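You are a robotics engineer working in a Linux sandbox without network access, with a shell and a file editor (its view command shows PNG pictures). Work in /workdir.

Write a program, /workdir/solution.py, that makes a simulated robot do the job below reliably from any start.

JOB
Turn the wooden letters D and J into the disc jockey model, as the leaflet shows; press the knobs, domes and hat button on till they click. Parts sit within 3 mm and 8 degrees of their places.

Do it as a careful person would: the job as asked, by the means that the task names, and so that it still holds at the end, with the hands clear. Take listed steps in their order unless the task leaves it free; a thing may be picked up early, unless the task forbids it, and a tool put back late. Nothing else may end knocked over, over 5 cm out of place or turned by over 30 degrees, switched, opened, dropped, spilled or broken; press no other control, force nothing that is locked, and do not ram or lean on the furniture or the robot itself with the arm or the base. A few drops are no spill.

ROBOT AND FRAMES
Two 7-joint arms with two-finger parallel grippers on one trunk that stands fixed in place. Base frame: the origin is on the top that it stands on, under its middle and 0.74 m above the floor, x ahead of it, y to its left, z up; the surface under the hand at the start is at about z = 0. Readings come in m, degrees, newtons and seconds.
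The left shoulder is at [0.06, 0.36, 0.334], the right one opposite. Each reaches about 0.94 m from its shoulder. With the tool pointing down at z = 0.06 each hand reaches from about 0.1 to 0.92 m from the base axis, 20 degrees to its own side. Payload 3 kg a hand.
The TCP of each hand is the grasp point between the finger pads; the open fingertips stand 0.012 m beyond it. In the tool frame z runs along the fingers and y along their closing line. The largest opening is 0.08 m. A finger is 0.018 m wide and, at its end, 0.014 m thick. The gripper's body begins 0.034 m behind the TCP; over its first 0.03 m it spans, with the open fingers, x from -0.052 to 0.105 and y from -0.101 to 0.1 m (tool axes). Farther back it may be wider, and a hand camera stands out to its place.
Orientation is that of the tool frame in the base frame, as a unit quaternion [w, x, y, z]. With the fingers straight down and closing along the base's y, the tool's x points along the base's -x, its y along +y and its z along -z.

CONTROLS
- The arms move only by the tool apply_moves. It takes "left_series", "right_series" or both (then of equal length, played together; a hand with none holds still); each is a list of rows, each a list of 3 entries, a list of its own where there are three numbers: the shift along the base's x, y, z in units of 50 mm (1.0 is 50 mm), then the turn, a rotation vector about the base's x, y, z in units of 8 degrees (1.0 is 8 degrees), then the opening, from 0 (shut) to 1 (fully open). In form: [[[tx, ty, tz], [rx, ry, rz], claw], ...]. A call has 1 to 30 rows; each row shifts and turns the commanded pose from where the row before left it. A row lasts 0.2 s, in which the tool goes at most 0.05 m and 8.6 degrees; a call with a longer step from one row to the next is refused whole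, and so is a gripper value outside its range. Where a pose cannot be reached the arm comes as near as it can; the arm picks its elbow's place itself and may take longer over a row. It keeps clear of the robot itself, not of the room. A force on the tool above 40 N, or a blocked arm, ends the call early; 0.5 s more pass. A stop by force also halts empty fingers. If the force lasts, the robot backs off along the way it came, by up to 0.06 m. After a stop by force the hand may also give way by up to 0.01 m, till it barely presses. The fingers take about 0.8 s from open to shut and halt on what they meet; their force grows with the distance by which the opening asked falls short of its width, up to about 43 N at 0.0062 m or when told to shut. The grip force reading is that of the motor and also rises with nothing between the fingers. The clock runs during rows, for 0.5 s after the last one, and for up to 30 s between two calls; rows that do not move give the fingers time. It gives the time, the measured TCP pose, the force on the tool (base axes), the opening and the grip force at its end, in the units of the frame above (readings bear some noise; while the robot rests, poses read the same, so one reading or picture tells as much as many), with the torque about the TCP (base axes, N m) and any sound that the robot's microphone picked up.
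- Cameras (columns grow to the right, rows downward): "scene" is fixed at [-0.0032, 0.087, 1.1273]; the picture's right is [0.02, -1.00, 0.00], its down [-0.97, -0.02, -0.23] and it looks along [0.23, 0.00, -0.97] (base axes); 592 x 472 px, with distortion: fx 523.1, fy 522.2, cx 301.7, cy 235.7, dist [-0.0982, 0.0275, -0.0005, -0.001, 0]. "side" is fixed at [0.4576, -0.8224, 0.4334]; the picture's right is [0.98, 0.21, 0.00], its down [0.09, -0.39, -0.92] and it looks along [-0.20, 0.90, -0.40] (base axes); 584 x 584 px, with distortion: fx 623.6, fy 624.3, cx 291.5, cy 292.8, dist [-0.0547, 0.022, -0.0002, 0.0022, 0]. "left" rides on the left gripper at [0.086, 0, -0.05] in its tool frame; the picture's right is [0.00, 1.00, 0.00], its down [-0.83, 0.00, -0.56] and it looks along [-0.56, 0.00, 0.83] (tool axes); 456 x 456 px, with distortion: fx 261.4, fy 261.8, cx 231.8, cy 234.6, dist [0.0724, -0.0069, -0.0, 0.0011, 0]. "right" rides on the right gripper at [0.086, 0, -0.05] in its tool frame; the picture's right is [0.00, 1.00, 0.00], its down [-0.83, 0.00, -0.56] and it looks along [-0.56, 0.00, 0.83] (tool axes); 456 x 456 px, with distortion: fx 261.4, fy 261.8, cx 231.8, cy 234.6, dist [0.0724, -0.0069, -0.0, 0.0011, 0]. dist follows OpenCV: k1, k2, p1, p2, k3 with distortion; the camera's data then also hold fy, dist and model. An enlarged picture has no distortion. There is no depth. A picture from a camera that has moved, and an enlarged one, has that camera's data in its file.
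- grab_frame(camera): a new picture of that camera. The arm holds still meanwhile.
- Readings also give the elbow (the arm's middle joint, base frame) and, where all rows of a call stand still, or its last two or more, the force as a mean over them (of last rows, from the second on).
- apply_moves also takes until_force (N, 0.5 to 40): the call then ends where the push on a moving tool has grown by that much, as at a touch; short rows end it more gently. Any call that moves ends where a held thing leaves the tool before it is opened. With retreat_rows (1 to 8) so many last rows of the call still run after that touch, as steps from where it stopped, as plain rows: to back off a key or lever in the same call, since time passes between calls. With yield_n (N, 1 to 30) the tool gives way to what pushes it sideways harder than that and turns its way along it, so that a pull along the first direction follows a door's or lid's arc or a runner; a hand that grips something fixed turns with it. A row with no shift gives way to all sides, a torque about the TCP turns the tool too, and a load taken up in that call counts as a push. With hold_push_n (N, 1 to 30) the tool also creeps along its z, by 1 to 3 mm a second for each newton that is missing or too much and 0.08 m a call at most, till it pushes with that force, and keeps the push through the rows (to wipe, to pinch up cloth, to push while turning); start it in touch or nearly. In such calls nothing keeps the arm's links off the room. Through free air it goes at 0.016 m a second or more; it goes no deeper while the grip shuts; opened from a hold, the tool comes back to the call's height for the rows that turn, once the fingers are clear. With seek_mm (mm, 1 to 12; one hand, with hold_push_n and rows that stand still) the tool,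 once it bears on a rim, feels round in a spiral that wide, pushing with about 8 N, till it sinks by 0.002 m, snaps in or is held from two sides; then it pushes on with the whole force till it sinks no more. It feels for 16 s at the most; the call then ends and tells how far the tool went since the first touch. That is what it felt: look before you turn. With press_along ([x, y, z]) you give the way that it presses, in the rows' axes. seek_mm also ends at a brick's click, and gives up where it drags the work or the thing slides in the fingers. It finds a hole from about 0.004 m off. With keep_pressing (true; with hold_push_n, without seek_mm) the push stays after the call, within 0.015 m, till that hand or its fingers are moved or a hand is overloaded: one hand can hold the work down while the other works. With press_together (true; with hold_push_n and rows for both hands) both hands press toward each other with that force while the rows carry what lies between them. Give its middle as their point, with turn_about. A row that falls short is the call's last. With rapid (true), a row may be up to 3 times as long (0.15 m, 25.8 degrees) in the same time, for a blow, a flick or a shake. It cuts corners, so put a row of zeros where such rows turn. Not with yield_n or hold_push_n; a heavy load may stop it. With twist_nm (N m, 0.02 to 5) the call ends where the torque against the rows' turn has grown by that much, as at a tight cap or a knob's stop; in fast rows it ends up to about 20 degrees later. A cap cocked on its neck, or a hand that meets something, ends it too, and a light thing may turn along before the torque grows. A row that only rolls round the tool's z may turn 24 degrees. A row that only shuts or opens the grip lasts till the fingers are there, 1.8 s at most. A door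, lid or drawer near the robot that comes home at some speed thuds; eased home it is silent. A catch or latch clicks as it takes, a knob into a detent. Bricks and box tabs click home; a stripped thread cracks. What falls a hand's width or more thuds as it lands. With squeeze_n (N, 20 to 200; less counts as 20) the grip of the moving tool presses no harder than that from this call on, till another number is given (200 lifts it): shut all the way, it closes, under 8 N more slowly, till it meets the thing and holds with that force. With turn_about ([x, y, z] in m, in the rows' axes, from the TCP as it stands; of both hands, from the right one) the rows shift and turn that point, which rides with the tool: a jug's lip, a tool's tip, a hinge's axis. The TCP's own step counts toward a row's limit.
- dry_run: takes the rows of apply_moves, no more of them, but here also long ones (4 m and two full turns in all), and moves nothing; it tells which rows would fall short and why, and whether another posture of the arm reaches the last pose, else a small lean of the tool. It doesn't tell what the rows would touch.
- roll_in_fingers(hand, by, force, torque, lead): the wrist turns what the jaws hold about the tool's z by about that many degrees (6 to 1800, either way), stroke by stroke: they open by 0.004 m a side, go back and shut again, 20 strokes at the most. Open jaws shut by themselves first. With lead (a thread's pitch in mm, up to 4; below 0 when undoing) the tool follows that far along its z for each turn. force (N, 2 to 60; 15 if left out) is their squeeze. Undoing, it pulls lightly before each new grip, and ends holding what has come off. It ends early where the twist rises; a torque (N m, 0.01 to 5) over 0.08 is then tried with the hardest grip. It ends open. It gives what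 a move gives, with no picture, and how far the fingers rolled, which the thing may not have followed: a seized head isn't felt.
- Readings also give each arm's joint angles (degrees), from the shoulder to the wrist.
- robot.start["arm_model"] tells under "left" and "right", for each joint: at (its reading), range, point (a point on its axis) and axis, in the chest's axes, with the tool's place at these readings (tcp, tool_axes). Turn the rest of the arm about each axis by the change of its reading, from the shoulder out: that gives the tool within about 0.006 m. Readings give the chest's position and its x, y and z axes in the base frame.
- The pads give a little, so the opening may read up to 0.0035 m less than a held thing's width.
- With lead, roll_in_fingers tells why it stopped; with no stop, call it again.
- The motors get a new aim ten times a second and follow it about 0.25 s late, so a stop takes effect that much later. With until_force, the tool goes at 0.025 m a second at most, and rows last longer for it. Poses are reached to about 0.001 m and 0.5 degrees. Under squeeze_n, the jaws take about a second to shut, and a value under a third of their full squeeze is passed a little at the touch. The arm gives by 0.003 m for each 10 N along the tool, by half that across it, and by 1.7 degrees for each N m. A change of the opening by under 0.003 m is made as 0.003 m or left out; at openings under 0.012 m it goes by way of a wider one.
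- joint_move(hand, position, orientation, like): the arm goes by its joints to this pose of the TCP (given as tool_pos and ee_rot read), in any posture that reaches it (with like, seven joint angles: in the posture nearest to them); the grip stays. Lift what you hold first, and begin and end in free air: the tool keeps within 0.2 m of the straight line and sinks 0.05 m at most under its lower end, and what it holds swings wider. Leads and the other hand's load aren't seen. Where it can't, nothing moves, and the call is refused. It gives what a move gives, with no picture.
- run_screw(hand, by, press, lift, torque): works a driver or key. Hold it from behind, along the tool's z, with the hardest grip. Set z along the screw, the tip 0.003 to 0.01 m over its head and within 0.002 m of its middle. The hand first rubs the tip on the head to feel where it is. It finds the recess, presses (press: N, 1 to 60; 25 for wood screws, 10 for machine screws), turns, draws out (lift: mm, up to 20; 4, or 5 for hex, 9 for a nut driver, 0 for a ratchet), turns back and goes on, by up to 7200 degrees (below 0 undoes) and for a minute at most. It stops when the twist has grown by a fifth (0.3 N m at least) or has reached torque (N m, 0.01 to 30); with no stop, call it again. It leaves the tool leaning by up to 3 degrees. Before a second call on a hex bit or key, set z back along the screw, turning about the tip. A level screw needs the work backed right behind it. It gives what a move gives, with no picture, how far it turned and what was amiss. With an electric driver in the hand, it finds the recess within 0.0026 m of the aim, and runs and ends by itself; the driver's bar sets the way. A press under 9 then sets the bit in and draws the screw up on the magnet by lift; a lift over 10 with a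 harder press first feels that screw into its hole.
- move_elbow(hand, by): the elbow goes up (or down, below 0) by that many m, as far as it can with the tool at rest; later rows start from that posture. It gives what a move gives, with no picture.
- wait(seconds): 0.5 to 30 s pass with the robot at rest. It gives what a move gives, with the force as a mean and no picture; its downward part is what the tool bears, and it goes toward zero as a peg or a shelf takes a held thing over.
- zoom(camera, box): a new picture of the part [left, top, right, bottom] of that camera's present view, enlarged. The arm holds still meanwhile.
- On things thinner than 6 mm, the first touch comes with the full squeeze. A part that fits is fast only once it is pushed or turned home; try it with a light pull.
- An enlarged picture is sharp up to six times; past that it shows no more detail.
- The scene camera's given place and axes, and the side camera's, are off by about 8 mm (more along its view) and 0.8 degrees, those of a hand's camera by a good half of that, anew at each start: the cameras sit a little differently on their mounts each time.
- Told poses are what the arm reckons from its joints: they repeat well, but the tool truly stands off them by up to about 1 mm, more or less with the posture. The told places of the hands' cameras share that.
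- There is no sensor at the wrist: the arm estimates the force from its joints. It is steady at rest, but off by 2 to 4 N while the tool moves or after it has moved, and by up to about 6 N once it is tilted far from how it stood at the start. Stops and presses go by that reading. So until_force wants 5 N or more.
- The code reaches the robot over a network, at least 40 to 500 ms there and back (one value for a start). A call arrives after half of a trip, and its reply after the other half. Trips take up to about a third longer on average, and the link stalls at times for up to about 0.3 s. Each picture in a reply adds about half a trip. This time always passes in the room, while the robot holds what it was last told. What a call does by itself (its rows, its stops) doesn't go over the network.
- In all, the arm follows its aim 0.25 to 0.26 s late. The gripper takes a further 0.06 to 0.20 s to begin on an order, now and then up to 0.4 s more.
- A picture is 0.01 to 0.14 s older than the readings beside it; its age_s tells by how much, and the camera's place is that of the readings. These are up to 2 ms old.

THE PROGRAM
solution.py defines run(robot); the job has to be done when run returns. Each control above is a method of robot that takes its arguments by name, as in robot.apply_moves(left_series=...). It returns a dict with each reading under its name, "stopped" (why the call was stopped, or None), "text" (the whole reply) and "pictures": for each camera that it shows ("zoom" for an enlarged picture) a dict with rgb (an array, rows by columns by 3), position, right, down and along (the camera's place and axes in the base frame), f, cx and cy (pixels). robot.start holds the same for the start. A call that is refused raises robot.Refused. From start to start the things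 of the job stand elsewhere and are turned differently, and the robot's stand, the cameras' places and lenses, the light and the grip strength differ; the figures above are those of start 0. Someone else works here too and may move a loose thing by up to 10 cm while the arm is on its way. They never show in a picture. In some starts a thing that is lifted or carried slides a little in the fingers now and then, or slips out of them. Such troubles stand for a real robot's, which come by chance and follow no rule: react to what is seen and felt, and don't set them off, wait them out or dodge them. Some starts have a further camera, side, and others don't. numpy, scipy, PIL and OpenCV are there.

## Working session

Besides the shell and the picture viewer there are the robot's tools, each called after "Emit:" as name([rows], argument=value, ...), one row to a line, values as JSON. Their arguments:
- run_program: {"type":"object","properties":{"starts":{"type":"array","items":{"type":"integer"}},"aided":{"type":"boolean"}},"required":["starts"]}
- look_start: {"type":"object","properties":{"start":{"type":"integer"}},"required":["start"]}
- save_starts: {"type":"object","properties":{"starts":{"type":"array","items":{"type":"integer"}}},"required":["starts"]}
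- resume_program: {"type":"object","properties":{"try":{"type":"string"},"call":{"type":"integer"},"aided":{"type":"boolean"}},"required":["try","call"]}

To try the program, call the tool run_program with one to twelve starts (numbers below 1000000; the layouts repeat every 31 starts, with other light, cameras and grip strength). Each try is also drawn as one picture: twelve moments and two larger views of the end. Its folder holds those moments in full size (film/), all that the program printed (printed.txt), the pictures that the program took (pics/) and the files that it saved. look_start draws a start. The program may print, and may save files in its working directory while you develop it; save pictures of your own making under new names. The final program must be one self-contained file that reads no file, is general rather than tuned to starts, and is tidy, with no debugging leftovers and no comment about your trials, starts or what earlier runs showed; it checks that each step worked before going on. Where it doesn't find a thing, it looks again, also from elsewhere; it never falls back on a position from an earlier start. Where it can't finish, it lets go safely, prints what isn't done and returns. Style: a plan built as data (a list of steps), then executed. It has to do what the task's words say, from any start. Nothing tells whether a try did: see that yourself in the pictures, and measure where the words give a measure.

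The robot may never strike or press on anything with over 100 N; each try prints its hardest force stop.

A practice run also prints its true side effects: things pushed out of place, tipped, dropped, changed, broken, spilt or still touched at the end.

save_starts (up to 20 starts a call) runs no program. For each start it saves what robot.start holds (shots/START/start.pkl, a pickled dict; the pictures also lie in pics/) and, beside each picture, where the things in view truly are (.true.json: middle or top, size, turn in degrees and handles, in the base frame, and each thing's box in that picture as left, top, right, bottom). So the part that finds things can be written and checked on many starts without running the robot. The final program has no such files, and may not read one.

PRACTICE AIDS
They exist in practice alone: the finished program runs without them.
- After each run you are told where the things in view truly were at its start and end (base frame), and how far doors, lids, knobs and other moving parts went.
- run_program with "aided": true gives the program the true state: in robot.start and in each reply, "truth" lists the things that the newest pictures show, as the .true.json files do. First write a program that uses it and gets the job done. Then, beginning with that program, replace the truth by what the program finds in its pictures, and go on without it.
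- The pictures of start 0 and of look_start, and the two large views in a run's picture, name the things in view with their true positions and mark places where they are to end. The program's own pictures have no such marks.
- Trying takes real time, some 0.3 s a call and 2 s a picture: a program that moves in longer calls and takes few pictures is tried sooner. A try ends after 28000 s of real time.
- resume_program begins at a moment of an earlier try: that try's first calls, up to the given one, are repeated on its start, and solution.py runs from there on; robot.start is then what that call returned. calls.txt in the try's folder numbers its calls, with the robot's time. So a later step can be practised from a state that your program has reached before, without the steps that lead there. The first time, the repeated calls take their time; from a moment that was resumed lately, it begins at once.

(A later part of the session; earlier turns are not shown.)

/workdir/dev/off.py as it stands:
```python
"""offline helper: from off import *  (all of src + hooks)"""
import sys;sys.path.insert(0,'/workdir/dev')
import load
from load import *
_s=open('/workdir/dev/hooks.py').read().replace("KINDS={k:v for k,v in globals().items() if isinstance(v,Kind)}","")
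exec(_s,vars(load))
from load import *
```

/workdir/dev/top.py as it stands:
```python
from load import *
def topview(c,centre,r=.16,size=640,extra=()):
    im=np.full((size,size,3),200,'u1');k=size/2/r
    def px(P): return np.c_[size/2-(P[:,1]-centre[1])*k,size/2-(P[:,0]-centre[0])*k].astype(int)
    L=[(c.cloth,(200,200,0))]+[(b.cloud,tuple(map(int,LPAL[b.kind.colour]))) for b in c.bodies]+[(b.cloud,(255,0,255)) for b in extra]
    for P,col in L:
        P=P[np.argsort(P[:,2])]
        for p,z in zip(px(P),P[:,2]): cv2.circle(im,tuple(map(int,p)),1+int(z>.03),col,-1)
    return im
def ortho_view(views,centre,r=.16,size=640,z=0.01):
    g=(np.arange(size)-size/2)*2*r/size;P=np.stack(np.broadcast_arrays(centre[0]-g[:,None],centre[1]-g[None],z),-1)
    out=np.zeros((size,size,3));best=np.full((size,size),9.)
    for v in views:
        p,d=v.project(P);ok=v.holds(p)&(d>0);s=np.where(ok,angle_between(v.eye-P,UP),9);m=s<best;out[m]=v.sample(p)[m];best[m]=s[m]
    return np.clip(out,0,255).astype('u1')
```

```bash
cd /workdir; cat src/70_cell.py
```

```text
# ----------------------------------------------------------------------------
# The robot in its room
# ----------------------------------------------------------------------------

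LOOK_DIRECTIONS = np.array([turn(2, azimuth * DEG) @ turn(1, slant * DEG) @ UP for slant, azimuths in (
    (5, [0]), (28, range(0, 360, 45)), (48, range(15, 360, 30))) for azimuth in azimuths])
CLOTH_HEIGHT = 0.045
IN_PLACE = (2.8 * MM, 7.5 * DEG)


def flattened(part):
    """The part laid exactly on the face on which it lies as near as can be seen; else as it is."""
    ups = part.kind.rests[:, 2, :3] @ part.pose[:3, :3].T
    up = ups[ups[:, 2].argmax()]
    if angle_between(up, UP) * part.shape.radius > 1.2 * MM:
        return part
    return part.moved(nudged(np.eye(4), np.r_[0, 0, 0, vector_of(rot_onto(up, UP))], part.centre))


class Cell:
    """The robot and what it knows of its surroundings."""

    def __init__(self, robot):
        self.robot, self.reply = robot, robot.start
        self.rng = np.random.default_rng(1)
        self.hands = [Hand(self, side) for side in ('left', 'right')]
        self.corner, self.doubt = None, 0.03
        self.mounts = [Body(TRUNK, np.eye(4))] + [Body(FOOT, frame(pos=hand.chain.shoulder * [1, 1, 0]))
                                                  for hand in self.hands]
        self.furniture = []  # the leaflet and the boards
        self.model = []      # the stage and the parts that stand on it
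        self.loose = []      # the other parts, as far as they are found
        self.cloth = np.zeros((0, 3))
        self.active = self.hands[0]  # the hand that moved last
        self.snaps = 0       # how many clicks were heard
        self.clicked = {}    # for each step, whether its part has clicked
        self.attempts, self.patience = Counter(), 0
        self.stops = Counter()  # for each step, how often its part was put down on the way
        self.setbacks = 0    # since a step was last completed
        self.doubts = []     # places that need a new look

    def call(self, name, **arguments):
        reply = getattr(self.robot, name)(**arguments)
        self.reply = {**self.reply, **reply}
        self.snaps += any(line.startswith('heard') and ('snap' in line or 'click' in line)
                          for line in reply['text'].splitlines())
        return reply

    # -- keeping track of the work

    def placed(self, step):
        return next((body for body in self.model if body.step is step), None)

    def done(self, step):
        return bool(self.placed(step)) and (not step.clicks or self.clicked.get(step, False))

    def next_step(self):
        names = {body.step.name for body in self.model[1:]}
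        return next((step for step in PLAN if not self.done(step) and names.issuperset(step.after)
                     and self.attempts[step] < self.patience), None)

    def missing(self):
        """The kinds of the parts that are not known to be on the model, on the table or in a hand."""
        known = self.model[1:] + self.loose + [hand.load for hand in self.hands if hand.load]
        return list((Counter(step.kind for step in PLAN) - Counter(body.kind for body in known)).elements())

    def note_setback(self, look_again):
        self.setbacks += 1
        if self.active.lane:
            self.active.shunned.append(self.active.lane.pose)
        if look_again and self.model:
            self.cast_doubt(self.active.pose[:3, 3])

    def cast_doubt(self, point):
        self.doubts.append(np.r_[np.clip(point[:2], np.maximum(self.corner[:2] - TABLE, [0.1, -9]), self.corner[:2]), 0])

    def forget_setbacks(self):
        self.setbacks = 0
        for hand in self.hands:
            hand.lane, hand.shunned = None, []

    @property
    def whim(self):
        """How much chance has a say in a choice, so that a new attempt differs from the last."""
        return min(0.1 * self.setbacks, 0.5)

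    @property
    def least_share(self):
        """How much of a thing's outline a picture has to show; less once it was looked for again and again."""
        return max(0.66 - 0.05 * self.setbacks, 0.4)

    # -- the lie of things

    @property
    def bodies(self):
        return self.mounts + self.furniture + self.model + self.loose

    def near(self, point, distance=0.2, without=()):
        return [body for body in self.bodies
                if body not in without and norm(body.centre - point) < body.shape.radius + distance]

    def space(self, hand, other_q=None, more=(), without=()):
        other = hand.other
        pose = other.pose if other_q is None else other.chain.tool(other_q)
        riding = other.riding_balls()
        balls = np.vstack([other.balls(other_q), np.c_[carry(pose, riding[:, :3]), riding[:, 3]]])
        balls[:len(BALLS), 3] += BERTH + 0.015 * (BALL_LINK > 2)
        bodies = [body for body in self.bodies if body not in without] + list(more)
        return Space(bodies, self.cloth, self.corner - self.doubt, balls)

    def floor_under(self, points):
        """The height of the table, a board or the stage under each point."""
        floor = np.zeros(points.shape[:-1])
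        for body in self.furniture + self.model[:1]:
            corners = body.shape.corners[:8]
            over = box_distance(carry(inverse(body.pose), points)[..., :2], corners.min(0)[:2], corners.max(0)[:2]) < 0
            floor = np.maximum(floor, over * corners[:, 2].max())
        return floor

    def on_table(self, points, margin):
        inward = (self.corner - points)[..., :2]
        return np.all((inward > margin) & (inward < TABLE - margin), -1)

    def settled(self, part):
        """The pose of a part as it would lie: flat on a face and on its floor, if it is all but so."""
        pose = part.pose
        if part.kind.turns == ROUND:
            pose = pose @ frame(turn(2, np.arctan2(pose[2, 0], -pose[2, 1])))
        part = flattened(Body(part.kind, pose))
        sinks = np.min(part.cloud[:, 2] - self.floor_under(part.cloud))
        return shifted(part.pose, -sinks * UP) if abs(sinks) < 2.5 * MM else part.pose

    def free_spots(self, part, count=3):
        """Places with a level floor and room round them, where a part can be put down; the best first."""
        spots = np.array(list(itertools.product(np.arange(0.16, self.corner[0] - 0.12, 0.02), np.arange(-0.5, 0.51, 0.02), [0])))
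        ring = turn(2, np.arange(12) * 30 * DEG) @ X
        floors = self.floor_under(spots[:, None] + np.vstack([ring * part.shape.radius * share for share in (0.5, 1.2)]))
        spots = (spots + floors[:, :1] * UP)[(np.ptp(floors, axis=1) == 0) & self.on_table(spots, 0.14)]
        points = np.vstack([self.cloth] + [body.cloud for body in self.bodies if body is not part])
        room = cKDTree(points[points[:, 2] > 0.008, :2]).query(spots[:, :2])[0]
        merit = np.minimum(room, 0.12) - 0.3 * np.abs(spots[:, 0] - 0.38) - 0.08 * np.abs(spots[:, 1])
        merit = np.where(room > part.shape.radius + 0.02, merit + self.rng.normal(0, 0.1 * self.whim, len(merit)), -np.inf)
        for _ in range(count):
            if np.isfinite(merit.max()):
                yield spots[merit.argmax()]
                merit[norm(spots - spots[merit.argmax()]) < 0.1] = -np.inf

    def move_model(self, motion, pivot):
        for body in self.model:
            body.move(level(motion, pivot))

    def hands_for(self, point):
        """The hands, the better placed first."""
        return sorted(self.hands, key=lambda hand: norm(hand.chain.shoulder - point) + 0.1 * hand.parked - bool(hand.load))

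    # -- taking pictures

    def first_look(self):
        views = [View(self.call('zoom', camera=name, box=[0, 0, *picture['rgb'].shape[1::-1]])['pictures']['zoom'],
                      Camera()) for name, picture in self.robot.start['pictures'].items()]
        self.corner = find_corner(views)
        self.furniture = [Body(LEAFLET, frame(pos=self.corner + LEAFLET_FROM_CORNER))]

    def overview(self, hand, eye, target):
        """Pictures of the table from about a given place."""
        offsets = np.array([(0, 0, 0), (-0.06, 0, 0.03), (0, -0.07 * np.sign(eye[1]), 0), (0, 0, 0.08)])
        options = [camera_poses(target, [unit(eye + offset - target)], [norm(eye + offset - target)], (22, 32))[0]
                   for offset in offsets]
        hand.other.park()
        if hand.go_to_any(np.concatenate(options), np.repeat([0, 0.6, 0.6, 0.8], len(options[0]))) is None:
            return []
        return hand.tiles(2)

    def survey(self):
        views, jitter = [], 0.04 * bool(self.model or self.setbacks)
        middle = self.corner[1] - TABLE[1] / 2
        for hand, side in zip(self.hands, (1, -1)):
            for x, y in ((0.2, 0.16), (0.46, 0.16), (0.5, 0.47), (0.26, 0.5)):
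                eye = np.array([x, middle + side * y, 0.42]) + self.rng.uniform(-jitter, jitter, 3)
                views += self.overview(hand, eye, np.array([0.18 + 0.45 * x, eye[1] - 0.02 * side, 0]))
        return views

    def go_look(self, points, earlier, hands=None, without=(), distances=(0.19, 0.25)):
        """Brings a camera to where it sees points from another side than the earlier views; gives its hand, or None."""
        centre = (points.min(0) + points.max(0)) / 2
        others = self.near(centre, without=without)
        samples = points[spread_out(points, 12)] + 0.004 * UP
        costs = [4 * np.mean(nearest_depth(others, eye, samples - eye) < 0.97) for eye in centre + 0.22 * LOOK_DIRECTIONS]
        for view in earlier:
            closeness = np.minimum(1, (0.25 / norm(view.eye - centre)) ** 2)
            costs += 3 * closeness * np.exp(-(angle_between(LOOK_DIRECTIONS, view.eye - centre) / (45 * DEG)) ** 2)
        poses, which, distance = camera_poses(centre, LOOK_DIRECTIONS, distances, (12, 28))
        high = carry(poses, np.vstack([box_corners(HAND_BOXES), 0.012 * Z + np.outer([1, -1], 0.055 * Y)]))
        high = high[..., 2].min(1) > TRAVEL_HEIGHT
        for hand in hands or self.hands_for(centre):
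            hand.other.park()
            if hand.go_to_any(poses[high], (np.array(costs)[which] + 4 * distance)[high]) is not None:
                return hand

    def look(self, points, earlier, count, **options):
        """Up to count close pictures of points."""
        views = []
        for _ in range(count):
            hand = self.go_look(points, earlier + views, **options)
            if hand:
                views.append(hand.zoom_on(points, 0.022))
        return views

    # -- finding things

    def sights(self, views, points, without=()):
        """The views that show some of the points, read for paints."""
        views = [view for view in views if view.holds(view.project(points)[0]).mean() > 0.25]
        sights = [Sight(view, self.near(points.mean(0), 0.3, without), self.corner) for view in views]
        return [sight for sight in sights if np.mean(sight.labels_at(points) != UNSEEN) > 0.25]

    def learn_from(self, body, views):
        """Improves the mount of each camera that has seen a body from three sides."""
        for hand in self.hands:
            own = [(view, [body]) for view in views if view.camera is hand.camera]
            if len(own) > 2:
                fit = fit_edges(own, self.near(body.centre, without=[body]), spread(3, 5), (2.5, 1.5, 0.8, 0.8),
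                                wobble=1.0, blur=0.3, learn=True)
                if fit.share > 0.7:
                    hand.camera.correction, hand.camera.covariance = fit.lesson

    def examine(self, blob, views, keen):
        """The missing part that a blob is, if any; takes further views where it is in doubt."""
        sights = []
        for looks, most_rivalry in ((0, 0.8), (2, 0.9), (2, 0.93), (2, 1)):
            views += self.look(blob.points, [sight.view for sight in sights], looks)
            sights = self.sights(views, blob.points)
            blobs = find_blobs(sights, np.maximum(blob.points.min(0) - 0.008, [-9, -9, 0]), blob.points.max(0) + 0.008,
                               0.0025)
            blob = next((new for new in blobs if new.colour == blob.colour), None)
            kinds = [kind for kind in dict.fromkeys(self.missing()) if blob and blob.may_be(kind)]
            if not kinds:
                return None
            findings = search(kinds, blob, sights, self.near(blob.centre), self.rng)
            if findings: say('   examine', desc(findings[0].body), 'views %d share %.2f colour %.2f rival %.2f' % (len(sights), findings[0].fit.share, findings[0].colour, rivalry(findings)))  #D
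            if findings and findings[0].convincing and len(sights) > 2 and rivalry(findings) <= most_rivalry:
                break
            if not (findings and findings[0].fit.share > 0.55 or keen and most_rivalry < 0.93):
                return None
        if findings[0].plausible:
            self.learn_from(findings[0].body, [sight.view for sight in sights])
            return findings[0].body

    def identify(self, views, middle, reach):
        """Adds the missing parts that lie within reach of a place to the loose ones."""
        views, top = list(views), max(0.08, max(body.cloud[:, 2].max() for body in self.model) + 0.04)
        low = np.maximum(middle - reach, [0, self.corner[1] - TABLE[1], 0])
        high = np.r_[np.minimum(middle + reach, self.corner)[:2], top]
        blobs = find_blobs([Sight(view, self.bodies, self.corner) for view in views], low, high, 0.004)
        cloths = [blob.points for blob in blobs if blob.volume > 0.0008 and blob.colour < WHITE]
        if cloths and not len(self.cloth):
            self.cloth = cloths[0][cloths[0][:, 2] < CLOTH_HEIGHT]
        supports = cKDTree(np.vstack([body.cloud for body in self.model]))
        blobs = [blob for blob in blobs if blob.points[:, 2].min() < 0.05 or supports.query(blob.points)[0].min() < 0.015]
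        blobs.sort(key=lambda blob: (blob.points[:, 2].min() > 0.02, blob.colour))
        for keen, blob in itertools.product((False, True), blobs):
            while any(map(blob.may_be, self.missing())) and (body := self.examine(blob, views, keen)):
                goals = [step.body(self.model[0]) for step in PLAN if step.kind is body.kind and not self.placed(step)]
                goals = [goal for goal in goals if alike(body.kind, body.pose, goal.pose, *IN_PLACE)]
                self.model += goals
                self.loose += [] if goals else [body]

    @property
    def table_middle(self):
        return self.corner - np.r_[TABLE / 2, 0]

    def model_on(self, slab_pose, views):
        """The stage near a slab, turned as its pegs and what stands on them show, and how well it fits the views."""
        views = [view for view in views if view.holds(view.project(carry(slab_pose, STAGE.shape.cloud))[0]).mean() > 0.2]
        model, options = self.model or [Body(STAGE, np.eye(4))], [(0, None)]
        for half_turn, offset in itertools.product((0, np.pi) if views else (), 11 * MM * np.array([0 * X, X, -X, Y, -Y])):
            stage = Body(STAGE, slab_pose @ frame(turn(2, half_turn), offset))
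            stage = stage.moved(fit_edges([(view, [stage]) for view in views], (), spread((8, 8, 0.3), (0.05, 0.05, 2)),
                                          (9, 6, 3, 1.5), 400, 0.5, 0.3).motion)
            parts = [part.moved(stage.pose @ inverse(model[0].pose)) for part in model[1:]]
            fit = fit_edges([(view, [Body(STAGE_PEGS, stage.pose)] + parts) for view in views], (),
                            spread((1, 1, 0.3), (0.05, 0.05, 0.3)), (2, 1), 200, 0.5, 0.3)
            options.append((fit.share, [stage] + parts))
        return max(options, key=lambda option: option[0])

    def find_stage(self, views):
        slabs, options = [], []
        while len(slabs) < 4 and not any(share > 0.6 for share, _ in options):
            slabs.append(find_slab(views, STAGE, self.table_middle, 0.45, range(0, 180, 2), slabs, 0.05))
            options.append(self.model_on(slabs[-1].pose, views))
            say('   stage', desc(slabs[-1]), 'share %.2f' % options[-1][0])  #D
        share, model = max(options, key=lambda option: option[0])
        if share > 0.5:
            self.model = model

    def find_furniture(self, views):
        def refined(body, shift, angle, reaches):
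            prior = spread((shift, shift, 0.1), (0.01, 0.01, angle))
            return body.moved(fit_edges([(view, [body]) for view in views], (), prior, reaches, 400, 0.5, 0.5).motion)

        self.corner, self.doubt = find_corner(views, self.corner, (0.04, 0.04)), 0.012
        leaflet = refined(Body(LEAFLET, frame(pos=self.corner + LEAFLET_FROM_CORNER)), 15, 3, (20, 12, 6, 3, 2))
        self.find_stage(views)
        left, right = (find_slab(views, BOARD, self.table_middle + side * 0.3 * Y, 0.25, range(-20, 21), self.model[:1], 0.19)
                       for side in (1, -1))
        self.furniture = [leaflet, refined(left, 4, 1, (4, 3, 2)), Body(PEG_BOARD, refined(right, 4, 1, (4, 3, 2)).pose)]

    # -- looking again

    def verify(self, part, views):
        """Whether a part of the model sits in its place; takes further views where in doubt, and strikes it off if not."""
        views, others = list(views), self.near(part.centre, without=[part])
        for looks in (0, 2, 2):
            views += self.look(part.cloud, views, looks, without=[part])
            sights = self.sights(views, part.cloud, [part])
            if not sights:
                continue
            turned = look_alikes(part)[2:3] if part.kind.turns == 1 else []
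            findings = [weigh(body, sights, others, spread((1.2, 1.2, 3), 4)) for body in [part] + turned]
            best = findings[0]
            say('   verify', part.step.name, diff(part.pose, best.body.pose), 'views %d share %.2f of %.0f colour %.2f rival %.2f' % (len(sights), best.fit.share, best.fit.support[:, 1].sum(), best.colour, rivalry(findings)))  #D
            keep(sights[-1].view, [best.body], others)  #D
            if (best.convincing and best.fit.evidence > 15 and rivalry(findings) < 0.9
                    and alike(part.kind, best.body.pose, part.pose, *IN_PLACE)):
                return True
        if not sights or (best.plausible and rivalry(findings) < 1.1
                          and alike(part.kind, best.body.pose, part.pose, *np.multiply(IN_PLACE, 1.3))):
            return True
        self.model.remove(part)
        return False

    def model_fit(self, views):
        return fit_edges([(view, self.model) for view in views], self.loose, spread((5, 5, 1), (0.1, 0.1, 2)),
                         (8, 5, 3, 1.5, 0.8), 120, 0.6, 0.2)

    def check_model(self, views):
        """Follows the stage if it was moved, and checks the parts on it from the top down."""
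        views = [view for view in views if view.holds(view.project(self.model[0].cloud)[0]).mean() > 0.1]
        fit = self.model_fit(views) if views else None
        if fit is None or fit.support[:, 1].sum() < 300:
            return
        say('   model', diff(self.model[0].pose, fit.motion @ self.model[0].pose), 'share %.2f of %.0f' % (fit.share, fit.support[:, 1].sum()))  #D
        if fit.share > 0.5:
            self.move_model(fit.motion, self.model[0].centre)
        else:
            views = self.look_over(self.model[0].centre, 0.25)
            self.find_stage(views)
        for part in self.model[:0:-1]:
            if not any(part.step.name in other.step.after for other in self.model[1:]):
                self.verify(part, views)

    def check_loose(self, views):
        """Forgets the loose parts that the views don't show where they were."""
        for part in list(self.loose):
            sights = self.sights(views, part.cloud, [part])
            if len(sights) > 1:
                finding = weigh(part, sights, self.near(part.centre, without=[part]))
                if not (finding.plausible and alike(part.kind, finding.body.pose, part.pose, 4 * MM, 10 * DEG)):
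                    say('   forget', desc(part), 'share %.2f colour %.2f' % (finding.fit.share, finding.colour), diff(part.pose, finding.body.pose))  #D
                    self.loose.remove(part)

    def look_over(self, place, reach):
        """Pictures from three sides of all that lies within reach of a place."""
        ring = place * [1, 1, 0] + turn(2, np.arange(12) * 30 * DEG) @ (reach * X) + 0.02 * UP
        return self.look(ring, [], 3, distances=(0.32, 0.38))

    def review(self, place):
        """Looks again at what lies round a place, and further afield if a part has gone."""
        say('review', place.round(3))  #D
        views = self.look_over(place, 0.16)
        if self.model[0].shape.depth(carry(inverse(self.model[0].pose), place[None]))[0] < 0.06:
            self.check_model(views)
        self.check_loose(views)
        self.identify(views, place, 0.2)
        if self.missing():
            self.review_table()

    def review_table(self):
        say('review table', [KNAME[k] for k in self.missing()])  #D
        views = self.survey()
        self.check_model(views)
        self.check_loose(views)
        self.identify(views, self.table_middle, TABLE[1] / 2)

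    def inspect(self):
        """Looks the whole model over, and for any part that has left it."""
        points, count = np.vstack([body.cloud for body in self.model]), len(self.model)
        self.check_model(self.look(points, [], 3, without=self.model, distances=(0.32, 0.38)))
        if len(self.model) < count:
            self.review(self.model[0].centre * [1, 1, 0])
```

```bash
cd /workdir; cat src/25_kit.py; cat tmp/p7.py; cat tmp/t3.py
```

```text
# ----------------------------------------------------------------------------
# The kit. A part's frame lies in the mouth of its socket, with z up and -y to the front.
# ----------------------------------------------------------------------------

ROUND = 24
X, Y, Z = np.eye(3)
STAGE_TOP = 18


@dataclass(eq=False)
class Kind:
    """A sort of thing: its look, how many turns about z leave it the same, and where fingers can pinch it."""
    pieces: list
    turns: int = 1
    pinches: list = ()  # (closing axis, width, places), in millimetres
    label: str = None   # the colour of a small mark that gives it away

    @cached_property
    def shape(self):
        return Shape(self.pieces)

    @cached_property
    def volume(self):
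        return sum(ConvexHull(points * MM).volume for colour, points in self.pieces if colour == self.pieces[0][0])

    @property
    def colour(self):
        return COLOUR_INDEX[self.pieces[0][0]]

    @property
    def symmetries(self):
        return frame(turn(2, np.arange(self.turns) * 2 * np.pi / self.turns))

    @cached_property
    def middle(self):
        """The centre of its weight."""
        grid = self.shape.low + np.ptp(self.shape.corners, axis=0) * (np.argwhere(np.ones((15, 15, 15))) + 0.5) / 15
        return grid[self.shape.depth(grid) < 0].mean(0)

    def standing(self, rot):
        """The pose in which it touches a level top when turned so, with its weight over the origin."""
        corners = (self.shape.corners - self.middle) @ rot.T
        return frame(rot, -corners[:, 2].min() * UP - rot @ self.middle)

    @cached_property
    def rests(self):
        """The poses in which it lies firmly on a level top; the most upright first."""
        found = []
        for x, y, z, _ in sorted(ConvexHull(self.shape.corners - self.middle).equations, key=lambda face: -face[3]):
            rot = rot_onto((0, np.hypot(x, y), z) if self.turns == ROUND else (x, y, z), -UP)
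            if all(rot[2] @ other[2, :3] < np.cos(8 * DEG) for other in found):
                pose = self.standing(rot)
                corners, height = carry(pose, self.shape.corners), carry(pose, self.middle)[2]
                foot = corners[corners[:, 2] < 0.35 * MM, :2]
                if len(foot) > 2 and ConvexHull(foot, qhull_options='QJ').equations[:, 2].max() < -0.12 * height:
                    found.append(pose)
        return np.array(sorted(found, key=lambda pose: -pose[2, 2]))

    def tipped(self, rest):
        """Poses tipped a little out of a rest, from which it drops back into it."""
        for axis in (X, -X, Y, -Y):
            poses = [self.standing(rot_of(axis * angle * DEG) @ rest[:3, :3]) for angle in (15, 22, 25)]
            if np.all(np.diff(carry(np.array(poses), self.middle)[:, 2]) > 0):
                yield poses[0]


@dataclass(eq=False)
class Body:
    kind: Kind
    pose: np.ndarray
    step: object = None  # the step of the plan that has put it in its place

    @property
    def shape(self):
        return self.kind.shape

    @cached_property
    def centre(self):
        return carry(self.pose, self.shape.centre)

    @property
    def cloud(self):
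        return carry(self.pose, self.shape.cloud)

    def moved(self, by):
        return Body(self.kind, by @ self.pose, self.step)

    def move(self, by):
        self.pose, self.centre = by @ self.pose, carry(by, self.centre)


def painted(colour, *pieces):
    return [(colour, piece) for piece in pieces]


def both_sides(piece, by=(0, 0, 0)):
    return [(piece + by) * [side, 1, 1] for side in (1, -1)]


def round_socket(radius):
    return painted('hole', patch(radius + 1.1, 0, -1))


def slot(width, depth):
    return painted('hole', slab(width + 2.2, depth + 2.2, (-0.03, 0)))


def round_rod(start, end, shares, degrees):
    """Pinches on a rod of 10 mm, at shares of its length and turned round it by so many degrees."""
    way = np.subtract(end, start)
    ring = rot_of(np.outer(np.array(degrees) * DEG, unit(way))) @ unit(np.cross(way, UP))
    return [(axis, 10, start + np.outer(shares, way)) for axis in ring]


def cone(radius, z, rim, dot):
    return [(colour, upright(patch(r, 0, layer) + (0, z, 0), -20))
            for colour, r, layer in (('grey', radius, 1), ('black', radius - rim, 2), ('grey', dot, 3))]


def letter_j():
    bend = np.linspace(180, 270, 7)
    outer = [(-23, 27)] + arc((-9, 14), 14, bend) + arc((9, 14), 14, bend + 90) + [(23, 45)]
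    inner = [(-11, 27)] + arc((-6, 18), 5, bend) + arc((6, 18), 5, bend + 90) + [(11, 45)]
    return band(outer, inner, 20) + [block((-14, 23), (-10, 10), (45, 54))]


def letter_d():
    bend = np.linspace(0, 180, 17)
    outer, inner = arc((0, 8.8), (26, 25.9), bend), arc((0, 10), (14.1, 15.1), bend)
    return band(outer, inner, 20) + [prism([(-26, 0), (26, 0), outer[0], inner[0], inner[-1], outer[-1]], 20)]


def headband():
    outer = [(34, -42)] + arc((0, -25.7), (34, 34.3), np.linspace(0, 77, 9))
    inner = [(28.5, -42)] + arc((0, -25.7), (28.5, 28.7), np.linspace(0, 75, 9))
    cup = lathe([(11, 28.5), (13, 30.5), (13, 37.5), (10, 40.5)], 24)[:, ::-1] - 50 * Z
    return [half for piece in band(outer, inner, 12) + [cup] for half in both_sides(piece)]


def toy_arm(path):
    return (painted('green', slab(16, 18, (0, 13))) + painted('wood', *limb(path, 5), ball(path[-1], 6))
            + slot(7, 7))


REACHING_PATH = [(-3.4, -11.2, 6), (-14, -26, 6), (-15.2, -48, 6)]
RAISED_PATH = [(10.9, 0, 7), (22.8, 0, 9.7), (24.9, 0, 12.4), (24, 0, 38)]

STAGE_PEGS = Kind(painted('wood', *both_sides(peg(3, STAGE_TOP, 11, 1), (43, -42, 0)),
                          *(tenon(18, 8, STAGE_TOP, 10.2, 1.1) + (x, y, 0) for x, y in ((-96, 30), (0, 24), (96, 30)))))
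STAGE = Kind(painted('wood', slab(250, 160, (0, STAGE_TOP))) + STAGE_PEGS.pieces)
LEG = Kind(painted('white', lathe([(12, 0), (12, 40)])) + painted('wood', peg(3, 40, 21, 1.2)) + round_socket(3),
           ROUND, [(X, 24, [(0, 0, z) for z in (30, 20, 10)])])
DESK = Kind(painted('yellow', slab(136, 54, (0, 10))) + painted('wood', tenon(8, 18, 10, 7, 1.2))
            + painted('hole', *both_sides(patch(3.25, 10), 43 * X), *both_sides(patch(4.2, 0, -1), 43 * X)),
            2, [(Y, 54, [(x, 0, 6) for x in (0, 20, 45)]), (Z, 10, [(58, 0, 5), (20, 18, 5), (20, -18, 5)])])
RECORD = Kind(painted('black', lathe([(21, 0), (21, 9)], 48)) + painted('yellow', patch(8.1, 9))
              + painted('black', patch(4.5, 9, 2)), ROUND, [(X, 42, [(0, 0, 6)]), (Z, 9, [(14, 0, 4.5)])], 'yellow')
MIXER = Kind(painted('purple', slab(28, 48, (0, 14)))
             + painted('wood', *(peg(2.5, 14, 7, 1) + y * Y for y in (-13, 13))) + slot(8, 18),
             2, [(Y, 48, [(0, 0, 7)]), (X, 28, [(0, 0, 7), (0, 14, 7)])])
KNOB = Kind(painted('orange', lathe([(7, 0), (7, 13.5), (5.5, 15)])) + round_socket(2.5),
            ROUND, [(X, 14, [(0, 0, 9), (0, 0, 5)])])
TROUSERS = Kind(painted('blue', slab(38, 24, (0, 46))) + painted('wood', tenon(18, 8, 46, 10, 1.2)) + slot(18, 8)
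                + painted('white', *(shoe for y in (-12, 12) for shoe in both_sides(upright(np.vstack(
                    [patch(3, 0) + (x, 4, 0) for x in (4.5, 15)]), y)))),
                2, [(X, 38, [(0, 0, z) for z in (36, 23, 10)]),
                    (Y, 24, [(x, 0, z) for x in (0, 10) for z in (36, 23, 10)]), (Z, 56, [(0, 0, 28)])])
SHIRT = Kind(painted('green', prism([(19, 0), (36, 17), (36, 24), (-36, 24), (-36, 17), (-19, 0)], 24),
                     slab(35, 24, (24, 39)))
             + painted('wood', tenon(14, 8, 39, 9, 1.1), *both_sides(tenon(7, 7, 24, 10, 1.1), 27 * X)) + slot(18, 8),
             2, [(Y, 24, [(0, 0, 30), (0, 0, 19), (0, 0, 8), (22, 0, 16)]), (X, 72, [(0, 0, 20.5)]),
                 (Z, 48, [(0, 0, 24)])])
REACHING_ARM = Kind(toy_arm(REACHING_PATH), 1, [(X, 16, [(0, 1, 7)]), (Z, 13, [(0, 1, 6.5)])]
                    + round_rod(*REACHING_PATH[:2], [0.45], (0, 15, -15))
                    + round_rod(*REACHING_PATH[1:], [0.45], (0, 15, -15, 30, -30, 68, -72, 90)))
RAISED_ARM = Kind(toy_arm(RAISED_PATH), 1, [(Y, 18, [(0, 0, 7), (3, 0, 7)]), (Z, 13, [(-2, 0, 6.5)]), (X, 38, [(11, 0, 10)])]
                  + round_rod(*RAISED_PATH[2:], (0.5, 0.63), (0, 79, 101, 90, 60, 120, 30, 150)))
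HEAD = Kind(painted('orange', *letter_j()) + painted('wood', tenon(14, 8, 54, 7, 1.2)) + slot(14, 8), 1,
            [(Y, 20, [(0, 0, 49), (16, 0, 47), (17, 0, 30), (0, 0, 7), (-16, 0, 17)]), (X, 46, [(0, 0, 20)]),
             (X, 12, [(17, 0, 33)]), (Z, 61, [(0, 0, 30.5)])])
HAT = Kind(painted('red', *letter_d()) + painted('wood', tenon(7, 7, 34, 9, 1), peg(2.5, 43, 7, 1)) + slot(14, 8), 2,
           [(Y, 20, [(0, 0, 29), (18, 0, 16), (0, 0, 5)]), (X, 52, [(0, 0, 5)])])
HEADPHONES = Kind(painted('teal', slab(18, 16, (0, 8.7)), *headband()) + painted('hole', slab(7.6, 7.6, (-0.03, 8.73))),
                  2, [(Y, 16, [(0, 0, 4.5)]), (X, 68, [(0, 0, -28)]), (Y, 12, [(22, 0, -3.5), (31, 0, -26)]),
                      (X, 5.5, [(31.2, 0, -27)]),
                      (unit(X + Z), 6, [(22, 0, -3.5)]), (X, 12, [(34.5, 0, -50)]), (Y, 26, [(34, 0, -50)])])
BUTTON = Kind(painted('white', lathe([(7.5, 0), (7.5, 11.5), (6, 13)])) + round_socket(2.5),
              ROUND, [(X, 15, [(0, 0, 7)])])
SPEAKER = Kind(painted('black', slab(44, 40, (0, 62))) + painted('wood', peg(3, 62, 8, 1.2)) + slot(18, 8)
               + cone(16.1, 21, 2.3, 4.9) + cone(7.8, 47, 1.1, 2.4),
               1, [(axis, width, [(0, 0, z) for z in (50, 31, 12)]) for axis, width in ((X, 44), (Y, 40))])
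DOME = Kind(painted('pink', lathe([(12, 0), (12, 13.4), (10.8, 18.5), (9, 21.2), (6.1, 24)]))
            + round_socket(3), ROUND, [(X, 24, [(0, 0, 8)])])

FINGER = Kind(painted('black', block((-8.8, 8.8), (0, 9.5), (-5.8, 9.5)))
              + painted('white', block((-8.8, 8.8), (9.5, 14.4), (-5.8, 9.5)), np.vstack(
                  [block((-8.4, 8.4), (8.2, 15.8), (-5.8,)), block((-12.2, 12.2), (20.5, 28.5), (-30,))])))
"""p7.py 'L:step:x,y' plan for the part nearest x,y at the time of that step"""
import sys;sys.path.insert(0,'/workdir/tmp')
from p1 import *
def setup(a):
    s,name,xy=a.split(':');c=stock(int(s));st=next(s for s in PLAN if s.name==name);p=np.array(eval(xy))*MM
    part=min(c.loose,key=lambda b:norm(b.centre[:2]-p)+(b.kind is not st.kind));c.loose.remove(part);upto(c,name)
    c.loose.append(part);c.loose=[b for b in c.loose if b is part or b.kind is not st.kind];return c,st,part
if __name__=='__main__':
  for a in sys.argv[1:]:
    c,st,part=setup(a);print(a,sim_step(c,st)[0],flush=True)
import sys;sys.path.insert(0,'dev');sys.path.insert(0,'tmp')
from top import *
import p1
ims=[]
for a in sys.argv[1:]:
    s,k=a.split(':');c=p1.stock(int(s));d=undump(sorted(glob.glob(f'runs/*_start{s}/stock.pkl'))[-1]);b=[b for b in c.loose if p1.KNAME[b.kind]==k][0]
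    ims+=[ortho_view(d['views'],b.centre,size=400)]
mont(ims,'tmp/a.png',3)
```

```bash
cd /workdir; cat tmp/p1.py; cat dev/top.py; cat src/35_space.py; ls runs | tr '\n' ' '
```

```text
import sys;sys.path.insert(0,'/workdir/dev')
from off import *
def lean(p): return np.arccos(np.clip(-p[2,2],-1,1))/DEG
def stock(s):
    cps=sorted([f for f in glob.glob('/workdir/runs/*/cp_stock.pkl') if int(f.split('start')[1].split('/')[0])%31==s]) if s<31 else sorted(glob.glob(f'/workdir/runs/*_start{s}/cp_stock.pkl'))
    for f in cps[::-1]:
        c=restore(None,f)
        if c.model: return c
    d=undump(sorted(glob.glob(f'/workdir/runs/*_start{s}/stock.pkl'))[-1]);c=Cell(types.SimpleNamespace(start=start(s)));c.corner=d['corner']
    c.loose,c.model,c.furniture,c.cloth=d['loose'],d['model'],d['furniture'],d['cloth'];c.doubt=.012
    return c
def show(m): return 'none' if not m.lanes else '%s %.1f w%.0f %.0f/%.0f'%(m.hand.side[0],m.cost,m.lanes[0].width/MM,*(lean(l.pose) for l in m.lanes))
def toppled(b):
    ups=b.kind.rests[:,2,:3]@b.pose[:3,:3].T;up=ups[ups[:,2].argmax()];c=carry(b.pose,b.kind.middle);fl=CELL[0].floor_under(c[None])[0]
    return Body(b.kind,shifted(b.kind.standing(rot_onto(up,UP)@b.pose[:3,:3]),[c[0],c[1],fl]))
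def upto(c,name):
    for st in PLAN:
        if st.name==name: return st
        P=[b for b in c.loose if b.kind is st.kind]
        if P: c.loose.remove(P[0])
        c.model.append(st.body(c.model[0]))
def sim_step(c,st):
    t0=time.time();txt='';bad=False
    for k in range(6):
        P=[b for b in c.loose if b.kind is st.kind]
        if not P: return 'MISSING',True
        m=choose_move(c,st,P,LEAST_GAP)
        if not m.lanes:
            bad=True;m=cheapest(plan_drag(c,p) for p in P) if k%4<3 else m
            if m.lanes:
                txt+=' | DRAG %s %s'%(desc(m.part),show(m));c.loose.remove(m.part);c.loose.append(m.lanes[1].part);continue
            m=choose_move(c,st,P,-1.5*MM);txt+=' TIGHT'
        if not m.lanes: txt+=' NONE '+desc(P[0]);c.loose.remove(P[0]);break
        txt+=' | '+desc(m.part)+' '+show(m);c.loose.remove(m.part);bad|=m.cost>3.5 or not m.target.final
        if m.target.final: break
        c.stops[st]+=1
        c.loose.append(toppled(m.lanes[1].part))
    return txt.replace(KNAME[st.kind][:7],'')+' %.0fs'%(time.time()-t0),bad
if __name__=='__main__':
  for a in sys.argv[1:]:
    s=int(a);c=stock(s);T0=time.time();out=[]
    for st in PLAN:
        txt,bad=sim_step(c,st)
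        if bad: out.append('  %s%s'%(st.name,txt))
        c.model.append(st.body(c.model[0]))
    print('layout',s,'%.0fs'%(time.time()-T0));print('\n'.join(out),flush=True)
from load import *
def topview(c,centre,r=.16,size=640,extra=()):
    im=np.full((size,size,3),200,'u1');k=size/2/r
    def px(P): return np.c_[size/2-(P[:,1]-centre[1])*k,size/2-(P[:,0]-centre[0])*k].astype(int)
    L=[(c.cloth,(200,200,0))]+[(b.cloud,tuple(map(int,LPAL[b.kind.colour]))) for b in c.bodies]+[(b.cloud,(255,0,255)) for b in extra]
    for P,col in L:
        P=P[np.argsort(P[:,2])]
        for p,z in zip(px(P),P[:,2]): cv2.circle(im,tuple(map(int,p)),1+int(z>.03),col,-1)
    return im
def ortho_view(views,centre,r=.16,size=640,z=0.01):
    g=(np.arange(size)-size/2)*2*r/size;P=np.stack(np.broadcast_arrays(centre[0]-g[:,None],centre[1]-g[None],z),-1)
    out=np.zeros((size,size,3));best=np.full((size,size),9.)
    for v in views:
        p,d=v.project(P);ok=v.holds(p)&(d>0);s=np.where(ok,angle_between(v.eye-P,UP),9);m=s<best;out[m]=v.sample(p)[m];best[m]=s[m]
    return np.clip(out,0,255).astype('u1')

# ----------------------------------------------------------------------------
# Free space and routes through it
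# ----------------------------------------------------------------------------

MAX_OPENING = 0.08
TRAVEL_HEIGHT = 0.095  # above any loose part, wherever it may have been put
# Boxes (low, high) in the tool frame; those of a finger count y from its pad outward.
HAND_BOXES = np.array([
    [(-0.02, -0.102, -0.055), (0.02, 0.102, -0.0335)], [(-0.032, -0.104, -0.105), (0.032, 0.104, -0.055)],
    [(0.074, -0.014, -0.08), (0.113, 0.014, -0.046)], [(0.03, -0.007, -0.095), (0.08, 0.007, -0.055)],
    [(-0.053, -0.018, -0.086), (-0.02, 0.018, -0.0435)]])
FINGER_BOXES = np.array([
    [(-0.009, 0, -0.006), (0.009, 0.0145, 0.012)], [(-0.0098, 0, -0.02), (0.0098, 0.0215, -0.006)],
    [(-0.0105, 0, -0.034), (0.0105, 0.0265, -0.02)]])
CORNERS = np.array(list(itertools.product((0, 1), repeat=3)))


def box_corners(boxes):
    return (boxes[:, :1] + CORNERS * (boxes[:, 1:] - boxes[:, :1])).reshape(-1, 3)


HAND_BLOCKS, FINGER_BLOCKS = (Kind(painted('white', *(box_corners(box[None]) / MM for box in boxes)))
                              for boxes in (HAND_BOXES, FINGER_BOXES))


def finger_balls(opening):
    return np.array([(0, s * (opening / 2 + y), z, r) for s in (1, -1)
                     for y, z, r in ((0.007, 0.003, 0.013), (0.013, -0.02, 0.016))])


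def load_balls(load):
    cloud = load.cloud
    cells = cloud[np.unique(np.round(cloud / 0.016), axis=0, return_index=True)[1]]
    return np.c_[cells, np.full(len(cells), 0.012)]


def hand_bodies(pose, opening):
    return [Body(HAND_BLOCKS, pose)] + finger_bodies(FINGER_BLOCKS, pose, opening)


def finger_bodies(kind, pose, opening):
    return [Body(kind, pose @ frame(turn(2, angle)) @ frame(pos=opening / 2 * Y)) for angle in (0, np.pi)]


def hand_distances(points, pose, opening):
    """The least distance from points to the fingers, and to the rest of the hand, exact up to a centimetre."""
    x, y, z = pose[:3, :3].T.astype(np.float32) @ points.T - (pose[:3, 3] @ pose[:3, :3]).astype(np.float32)[:, None]
    y = np.abs(y)
    by_finger = (np.abs(x) < 0.02) & (z < 0.022) & (z > -0.044) & (y < opening / 2 + 0.036)
    by_hand = (z < -0.023) & (z > -0.115) & (x > -0.063) & (x < 0.123) & (y < 0.114)
    return [box_distance(np.c_[x[near], y[near] - inset, z[near]][:, None], boxes[:, 0], boxes[:, 1]).min(initial=0.01)
            for near, inset, boxes in ((by_finger, opening / 2, FINGER_BOXES), (by_hand, 0, HAND_BOXES))]


class Space:
    """What one arm has to keep clear of: bodies, loose points, the table, two walls and the other arm's balls."""

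    def __init__(self, bodies, points, corner, other_balls):
        self.bodies, self.corner, self.other_balls = bodies, corner[:2], other_balls
        self.points = np.vstack([points] + [body.cloud for body in bodies]).astype(np.float32)

    @cached_property
    def tree(self):
        return cKDTree(self.points)

    def bounds_gap(self, points):
        return np.minimum(points[..., 2], (self.corner - points[..., :2]).min(-1))

    def arm_gaps(self, chain, q, extra=None):
        """Gaps of the arm to the room and to the robot; extra balls on the tool bring the hand into the first."""
        links = chain.links(q)
        centres, riders = chain.balls(links), finger_balls(0.04) if extra is None else extra
        balls = np.concatenate([centres, carry(links[:, 8], riders[:, :3])], 1)
        radii = np.r_[BALL_RADIUS, riders[:, 3]]
        i, j = np.nonzero(np.c_[SELF_PAIRS, np.repeat(BALL_LINK[:, None] <= 4, len(riders), 1)])
        own = (norm(balls[:, i] - balls[:, j]) - (BALL_RADIUS + BERTH)[i] - radii[j]).min(-1)
        moving = np.r_[~ON_SHOULDER, np.ones(len(riders), bool)]
        other = self.other_balls
        square = ((balls[:, moving] ** 2).sum(-1)[..., None] + (other[:, :3] ** 2).sum(-1)
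                  - 2 * balls[:, moving] @ other[:, :3].T)
        own = np.minimum(own, (np.sqrt(np.maximum(square, 0)) - other[:, 3] - radii[moving, None]).min((1, 2)))
        if extra is None:
            moving &= np.r_[~ON_HAND, np.zeros(len(riders), bool)]
        near = np.minimum(self.tree.query(balls[:, moving], distance_upper_bound=0.11)[0], self.bounds_gap(balls[:, moving]))
        return (near - radii[moving]).min(-1), own

    def clear_above(self, pose, extra):
        """The pose raised until the hand, with extra balls on it, is in free air."""
        balls, lifts = np.vstack([BALLS[BALL_LINK == 8, 1:], extra]), np.arange(0, 0.2, 0.01)
        centres = carry(pose, balls[:, :3]) + lifts[:, None, None] * UP
        gaps = np.minimum(self.tree.query(centres, distance_upper_bound=0.08)[0], centres[..., 2] - TRAVEL_HEIGHT + 0.015)
        return shifted(pose, lifts[np.argmax(np.minimum((gaps - balls[:, 3]).min(1), 0.015))] * UP)

    def hand_gaps(self, pose, opening):
        """The gaps of the fingers and of the hand's body to the surroundings, exact up to a centimetre."""
        tips = box_corners(FINGER_BOXES) + Y * opening / 2
        tips, hand = carry(pose, np.vstack([tips, tips * [1, -1, 1]])), carry(pose, box_corners(HAND_BOXES))
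        gaps = np.minimum([self.bounds_gap(tips).min(), self.bounds_gap(hand).min()],
                          hand_distances(self.points, pose, opening))
        for body in self.bodies:
            if body.shape.radius > 0.06:
                gaps[0] = min(gaps[0], body.shape.depth(carry(inverse(body.pose), tips)).min())
        return gaps


def travel_of(a, b):
    """Roughly how far, in metres, the arm's far end sweeps between two postures."""
    return np.abs(a - b) @ [0.6, 0.6, 0.45, 0.45, 0.25, 0.25, 0.12]


def find_route(chain, space, start, goal, extra, rng):
    """Postures to pass from start to goal over the table, straight in the joints from each to the next, or None."""
    def lowest(q):
        hand = np.vstack([BALLS[ON_HAND, 1:], extra])
        return (carry(chain.tool(q), hand[:, :3])[..., 2] - hand[:, 3]).min(-1)

    ends = np.array([start, goal])
    end_places = chain.tool(ends)[:, :3, 3]
    end_gaps, end_own = space.arm_gaps(chain, ends, extra)
    end_gaps, least_own = np.minimum(end_gaps, 0.012) - 0.003, min(0.03, end_own.min() - 0.004)
    least_height = min(TRAVEL_HEIGHT, lowest(ends).min()) - 0.01
    near_corner = np.minimum([0.1, space.corner[1] - TABLE[1] + 0.15], end_places[:, :2].min(0) - 0.04)

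    def free_share(a, b):
        q = np.linspace(a, b, int(travel_of(a, b) / 0.03) + 3)
        places = chain.tool(q)[:, :3, 3]
        need = np.minimum(0.03, (end_gaps + 0.15 * norm(places[:, None] - end_places)).min(1))
        room, own = space.arm_gaps(chain, q, extra)
        strays = (lowest(q) < least_height) | np.any(places[:, :2] < near_corner, 1)
        blocked = np.nonzero((room < need) | (own < least_own) | strays)[0]
        return 1.0 if not len(blocked) else max(0, blocked[0] - 1) / len(q)

    def free(a, b):
        return free_share(a, b) == 1

    def raised():
        for height in (0.05, 0.1, 0.17, 0.25):
            lifted, fine = chain.follow(ends, shifted(chain.tool(ends), height * UP))
            middle = ends.mean(0, keepdims=True)
            middle, middle_fine = chain.follow(middle, shifted(chain.tool(middle), height * UP))
            for vias, usable in ((middle, middle_fine[0]), (lifted[:1], fine[0]), (lifted[1:], fine[1]),
                                 (lifted, fine.all())):
                path = [start, *vias, goal]
                if usable and all(free(a, b) for a, b in zip(path, path[1:])):
                    return path

    def grown():
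        trees = [[[start]], [[goal]]]
        for attempt in range(400):
            aim = ends[0] + rng.random() * (ends[1] - ends[0]) if attempt % 3 else chain.rest
            aim = np.clip(aim + rng.normal(0, 0.3 + attempt / 300, 7), chain.low + 0.05, chain.high - 0.05)
            tips = {}
            for side in (attempt % 2, 1 - attempt % 2):
                branch = min(trees[side], key=lambda b: travel_of(b[-1], aim))
                share = free_share(branch[-1], aim)
                if share == 0:
                    break
                aim = branch[-1] + share * (aim - branch[-1])
                tips[side] = branch + [aim]
                trees[side].append(tips[side])
                if len(tips) == 2 and share == 1:
                    return tips[0] + tips[1][-2::-1]

    path = [start, goal] if free(start, goal) else raised() or grown()
    if path is None:
        return None
    short, i = [start], 0
    while i < len(path) - 1:
        i = next((j for j in range(len(path) - 1, i + 1, -1) if free(path[i], path[j])), i + 1)
        short.append(path[i])
    return [q for a, b in zip(short, short[1:]) for q in gentle_legs(chain, a, b)]


def gentle_legs(chain, a, b):
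    """Splits a joint move until the tool neither swings wide of the straight line nor dips."""
    places = chain.tool(np.linspace(a, b, 11))[:, :3, 3]
    if (norm(places - np.linspace(places[0], places[-1], 11)).max() < 0.12
            and places[:, 2].min() > min(places[0, 2], places[-1, 2]) - 0.03):
        return [b]
    return gentle_legs(chain, a, (a + b) / 2) + gentle_legs(chain, (a + b) / 2, b)

002_start1 004_start0 005_start0 006_start0 007_start0 007_start19 007_start8 008_start19 009_start0 009_start19 009_start22 009_start3 009_start7 009_start8 010_start14 010_start4 011_start12 011_start13 011_start14 011_start21 011_start27 011_start3 011_start7 011_start8 012_start0 012_start1 012_start10 012_start11 012_start2 012_start5 012_start6 012_start9 013_start10 014_start10 015_start10 016_start10 017_start10 018_start10 019_start10 020_start10 021_start10 022_start10 023_start10 024_start10 025_start10 026_start10 027_start10 028_start15 028_start16 028_start17 028_start18 028_start19 028_start20 028_start22 028_start23 029_start1 029_start12 029_start24 029_start25 029_start26 029_start28 029_start29 029_start30 029_start5 030_start31 030_start32 030_start37 030_start38 030_start39 030_start42 030_start47 030_start57 031_start0 032_start0 032_start31 
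```

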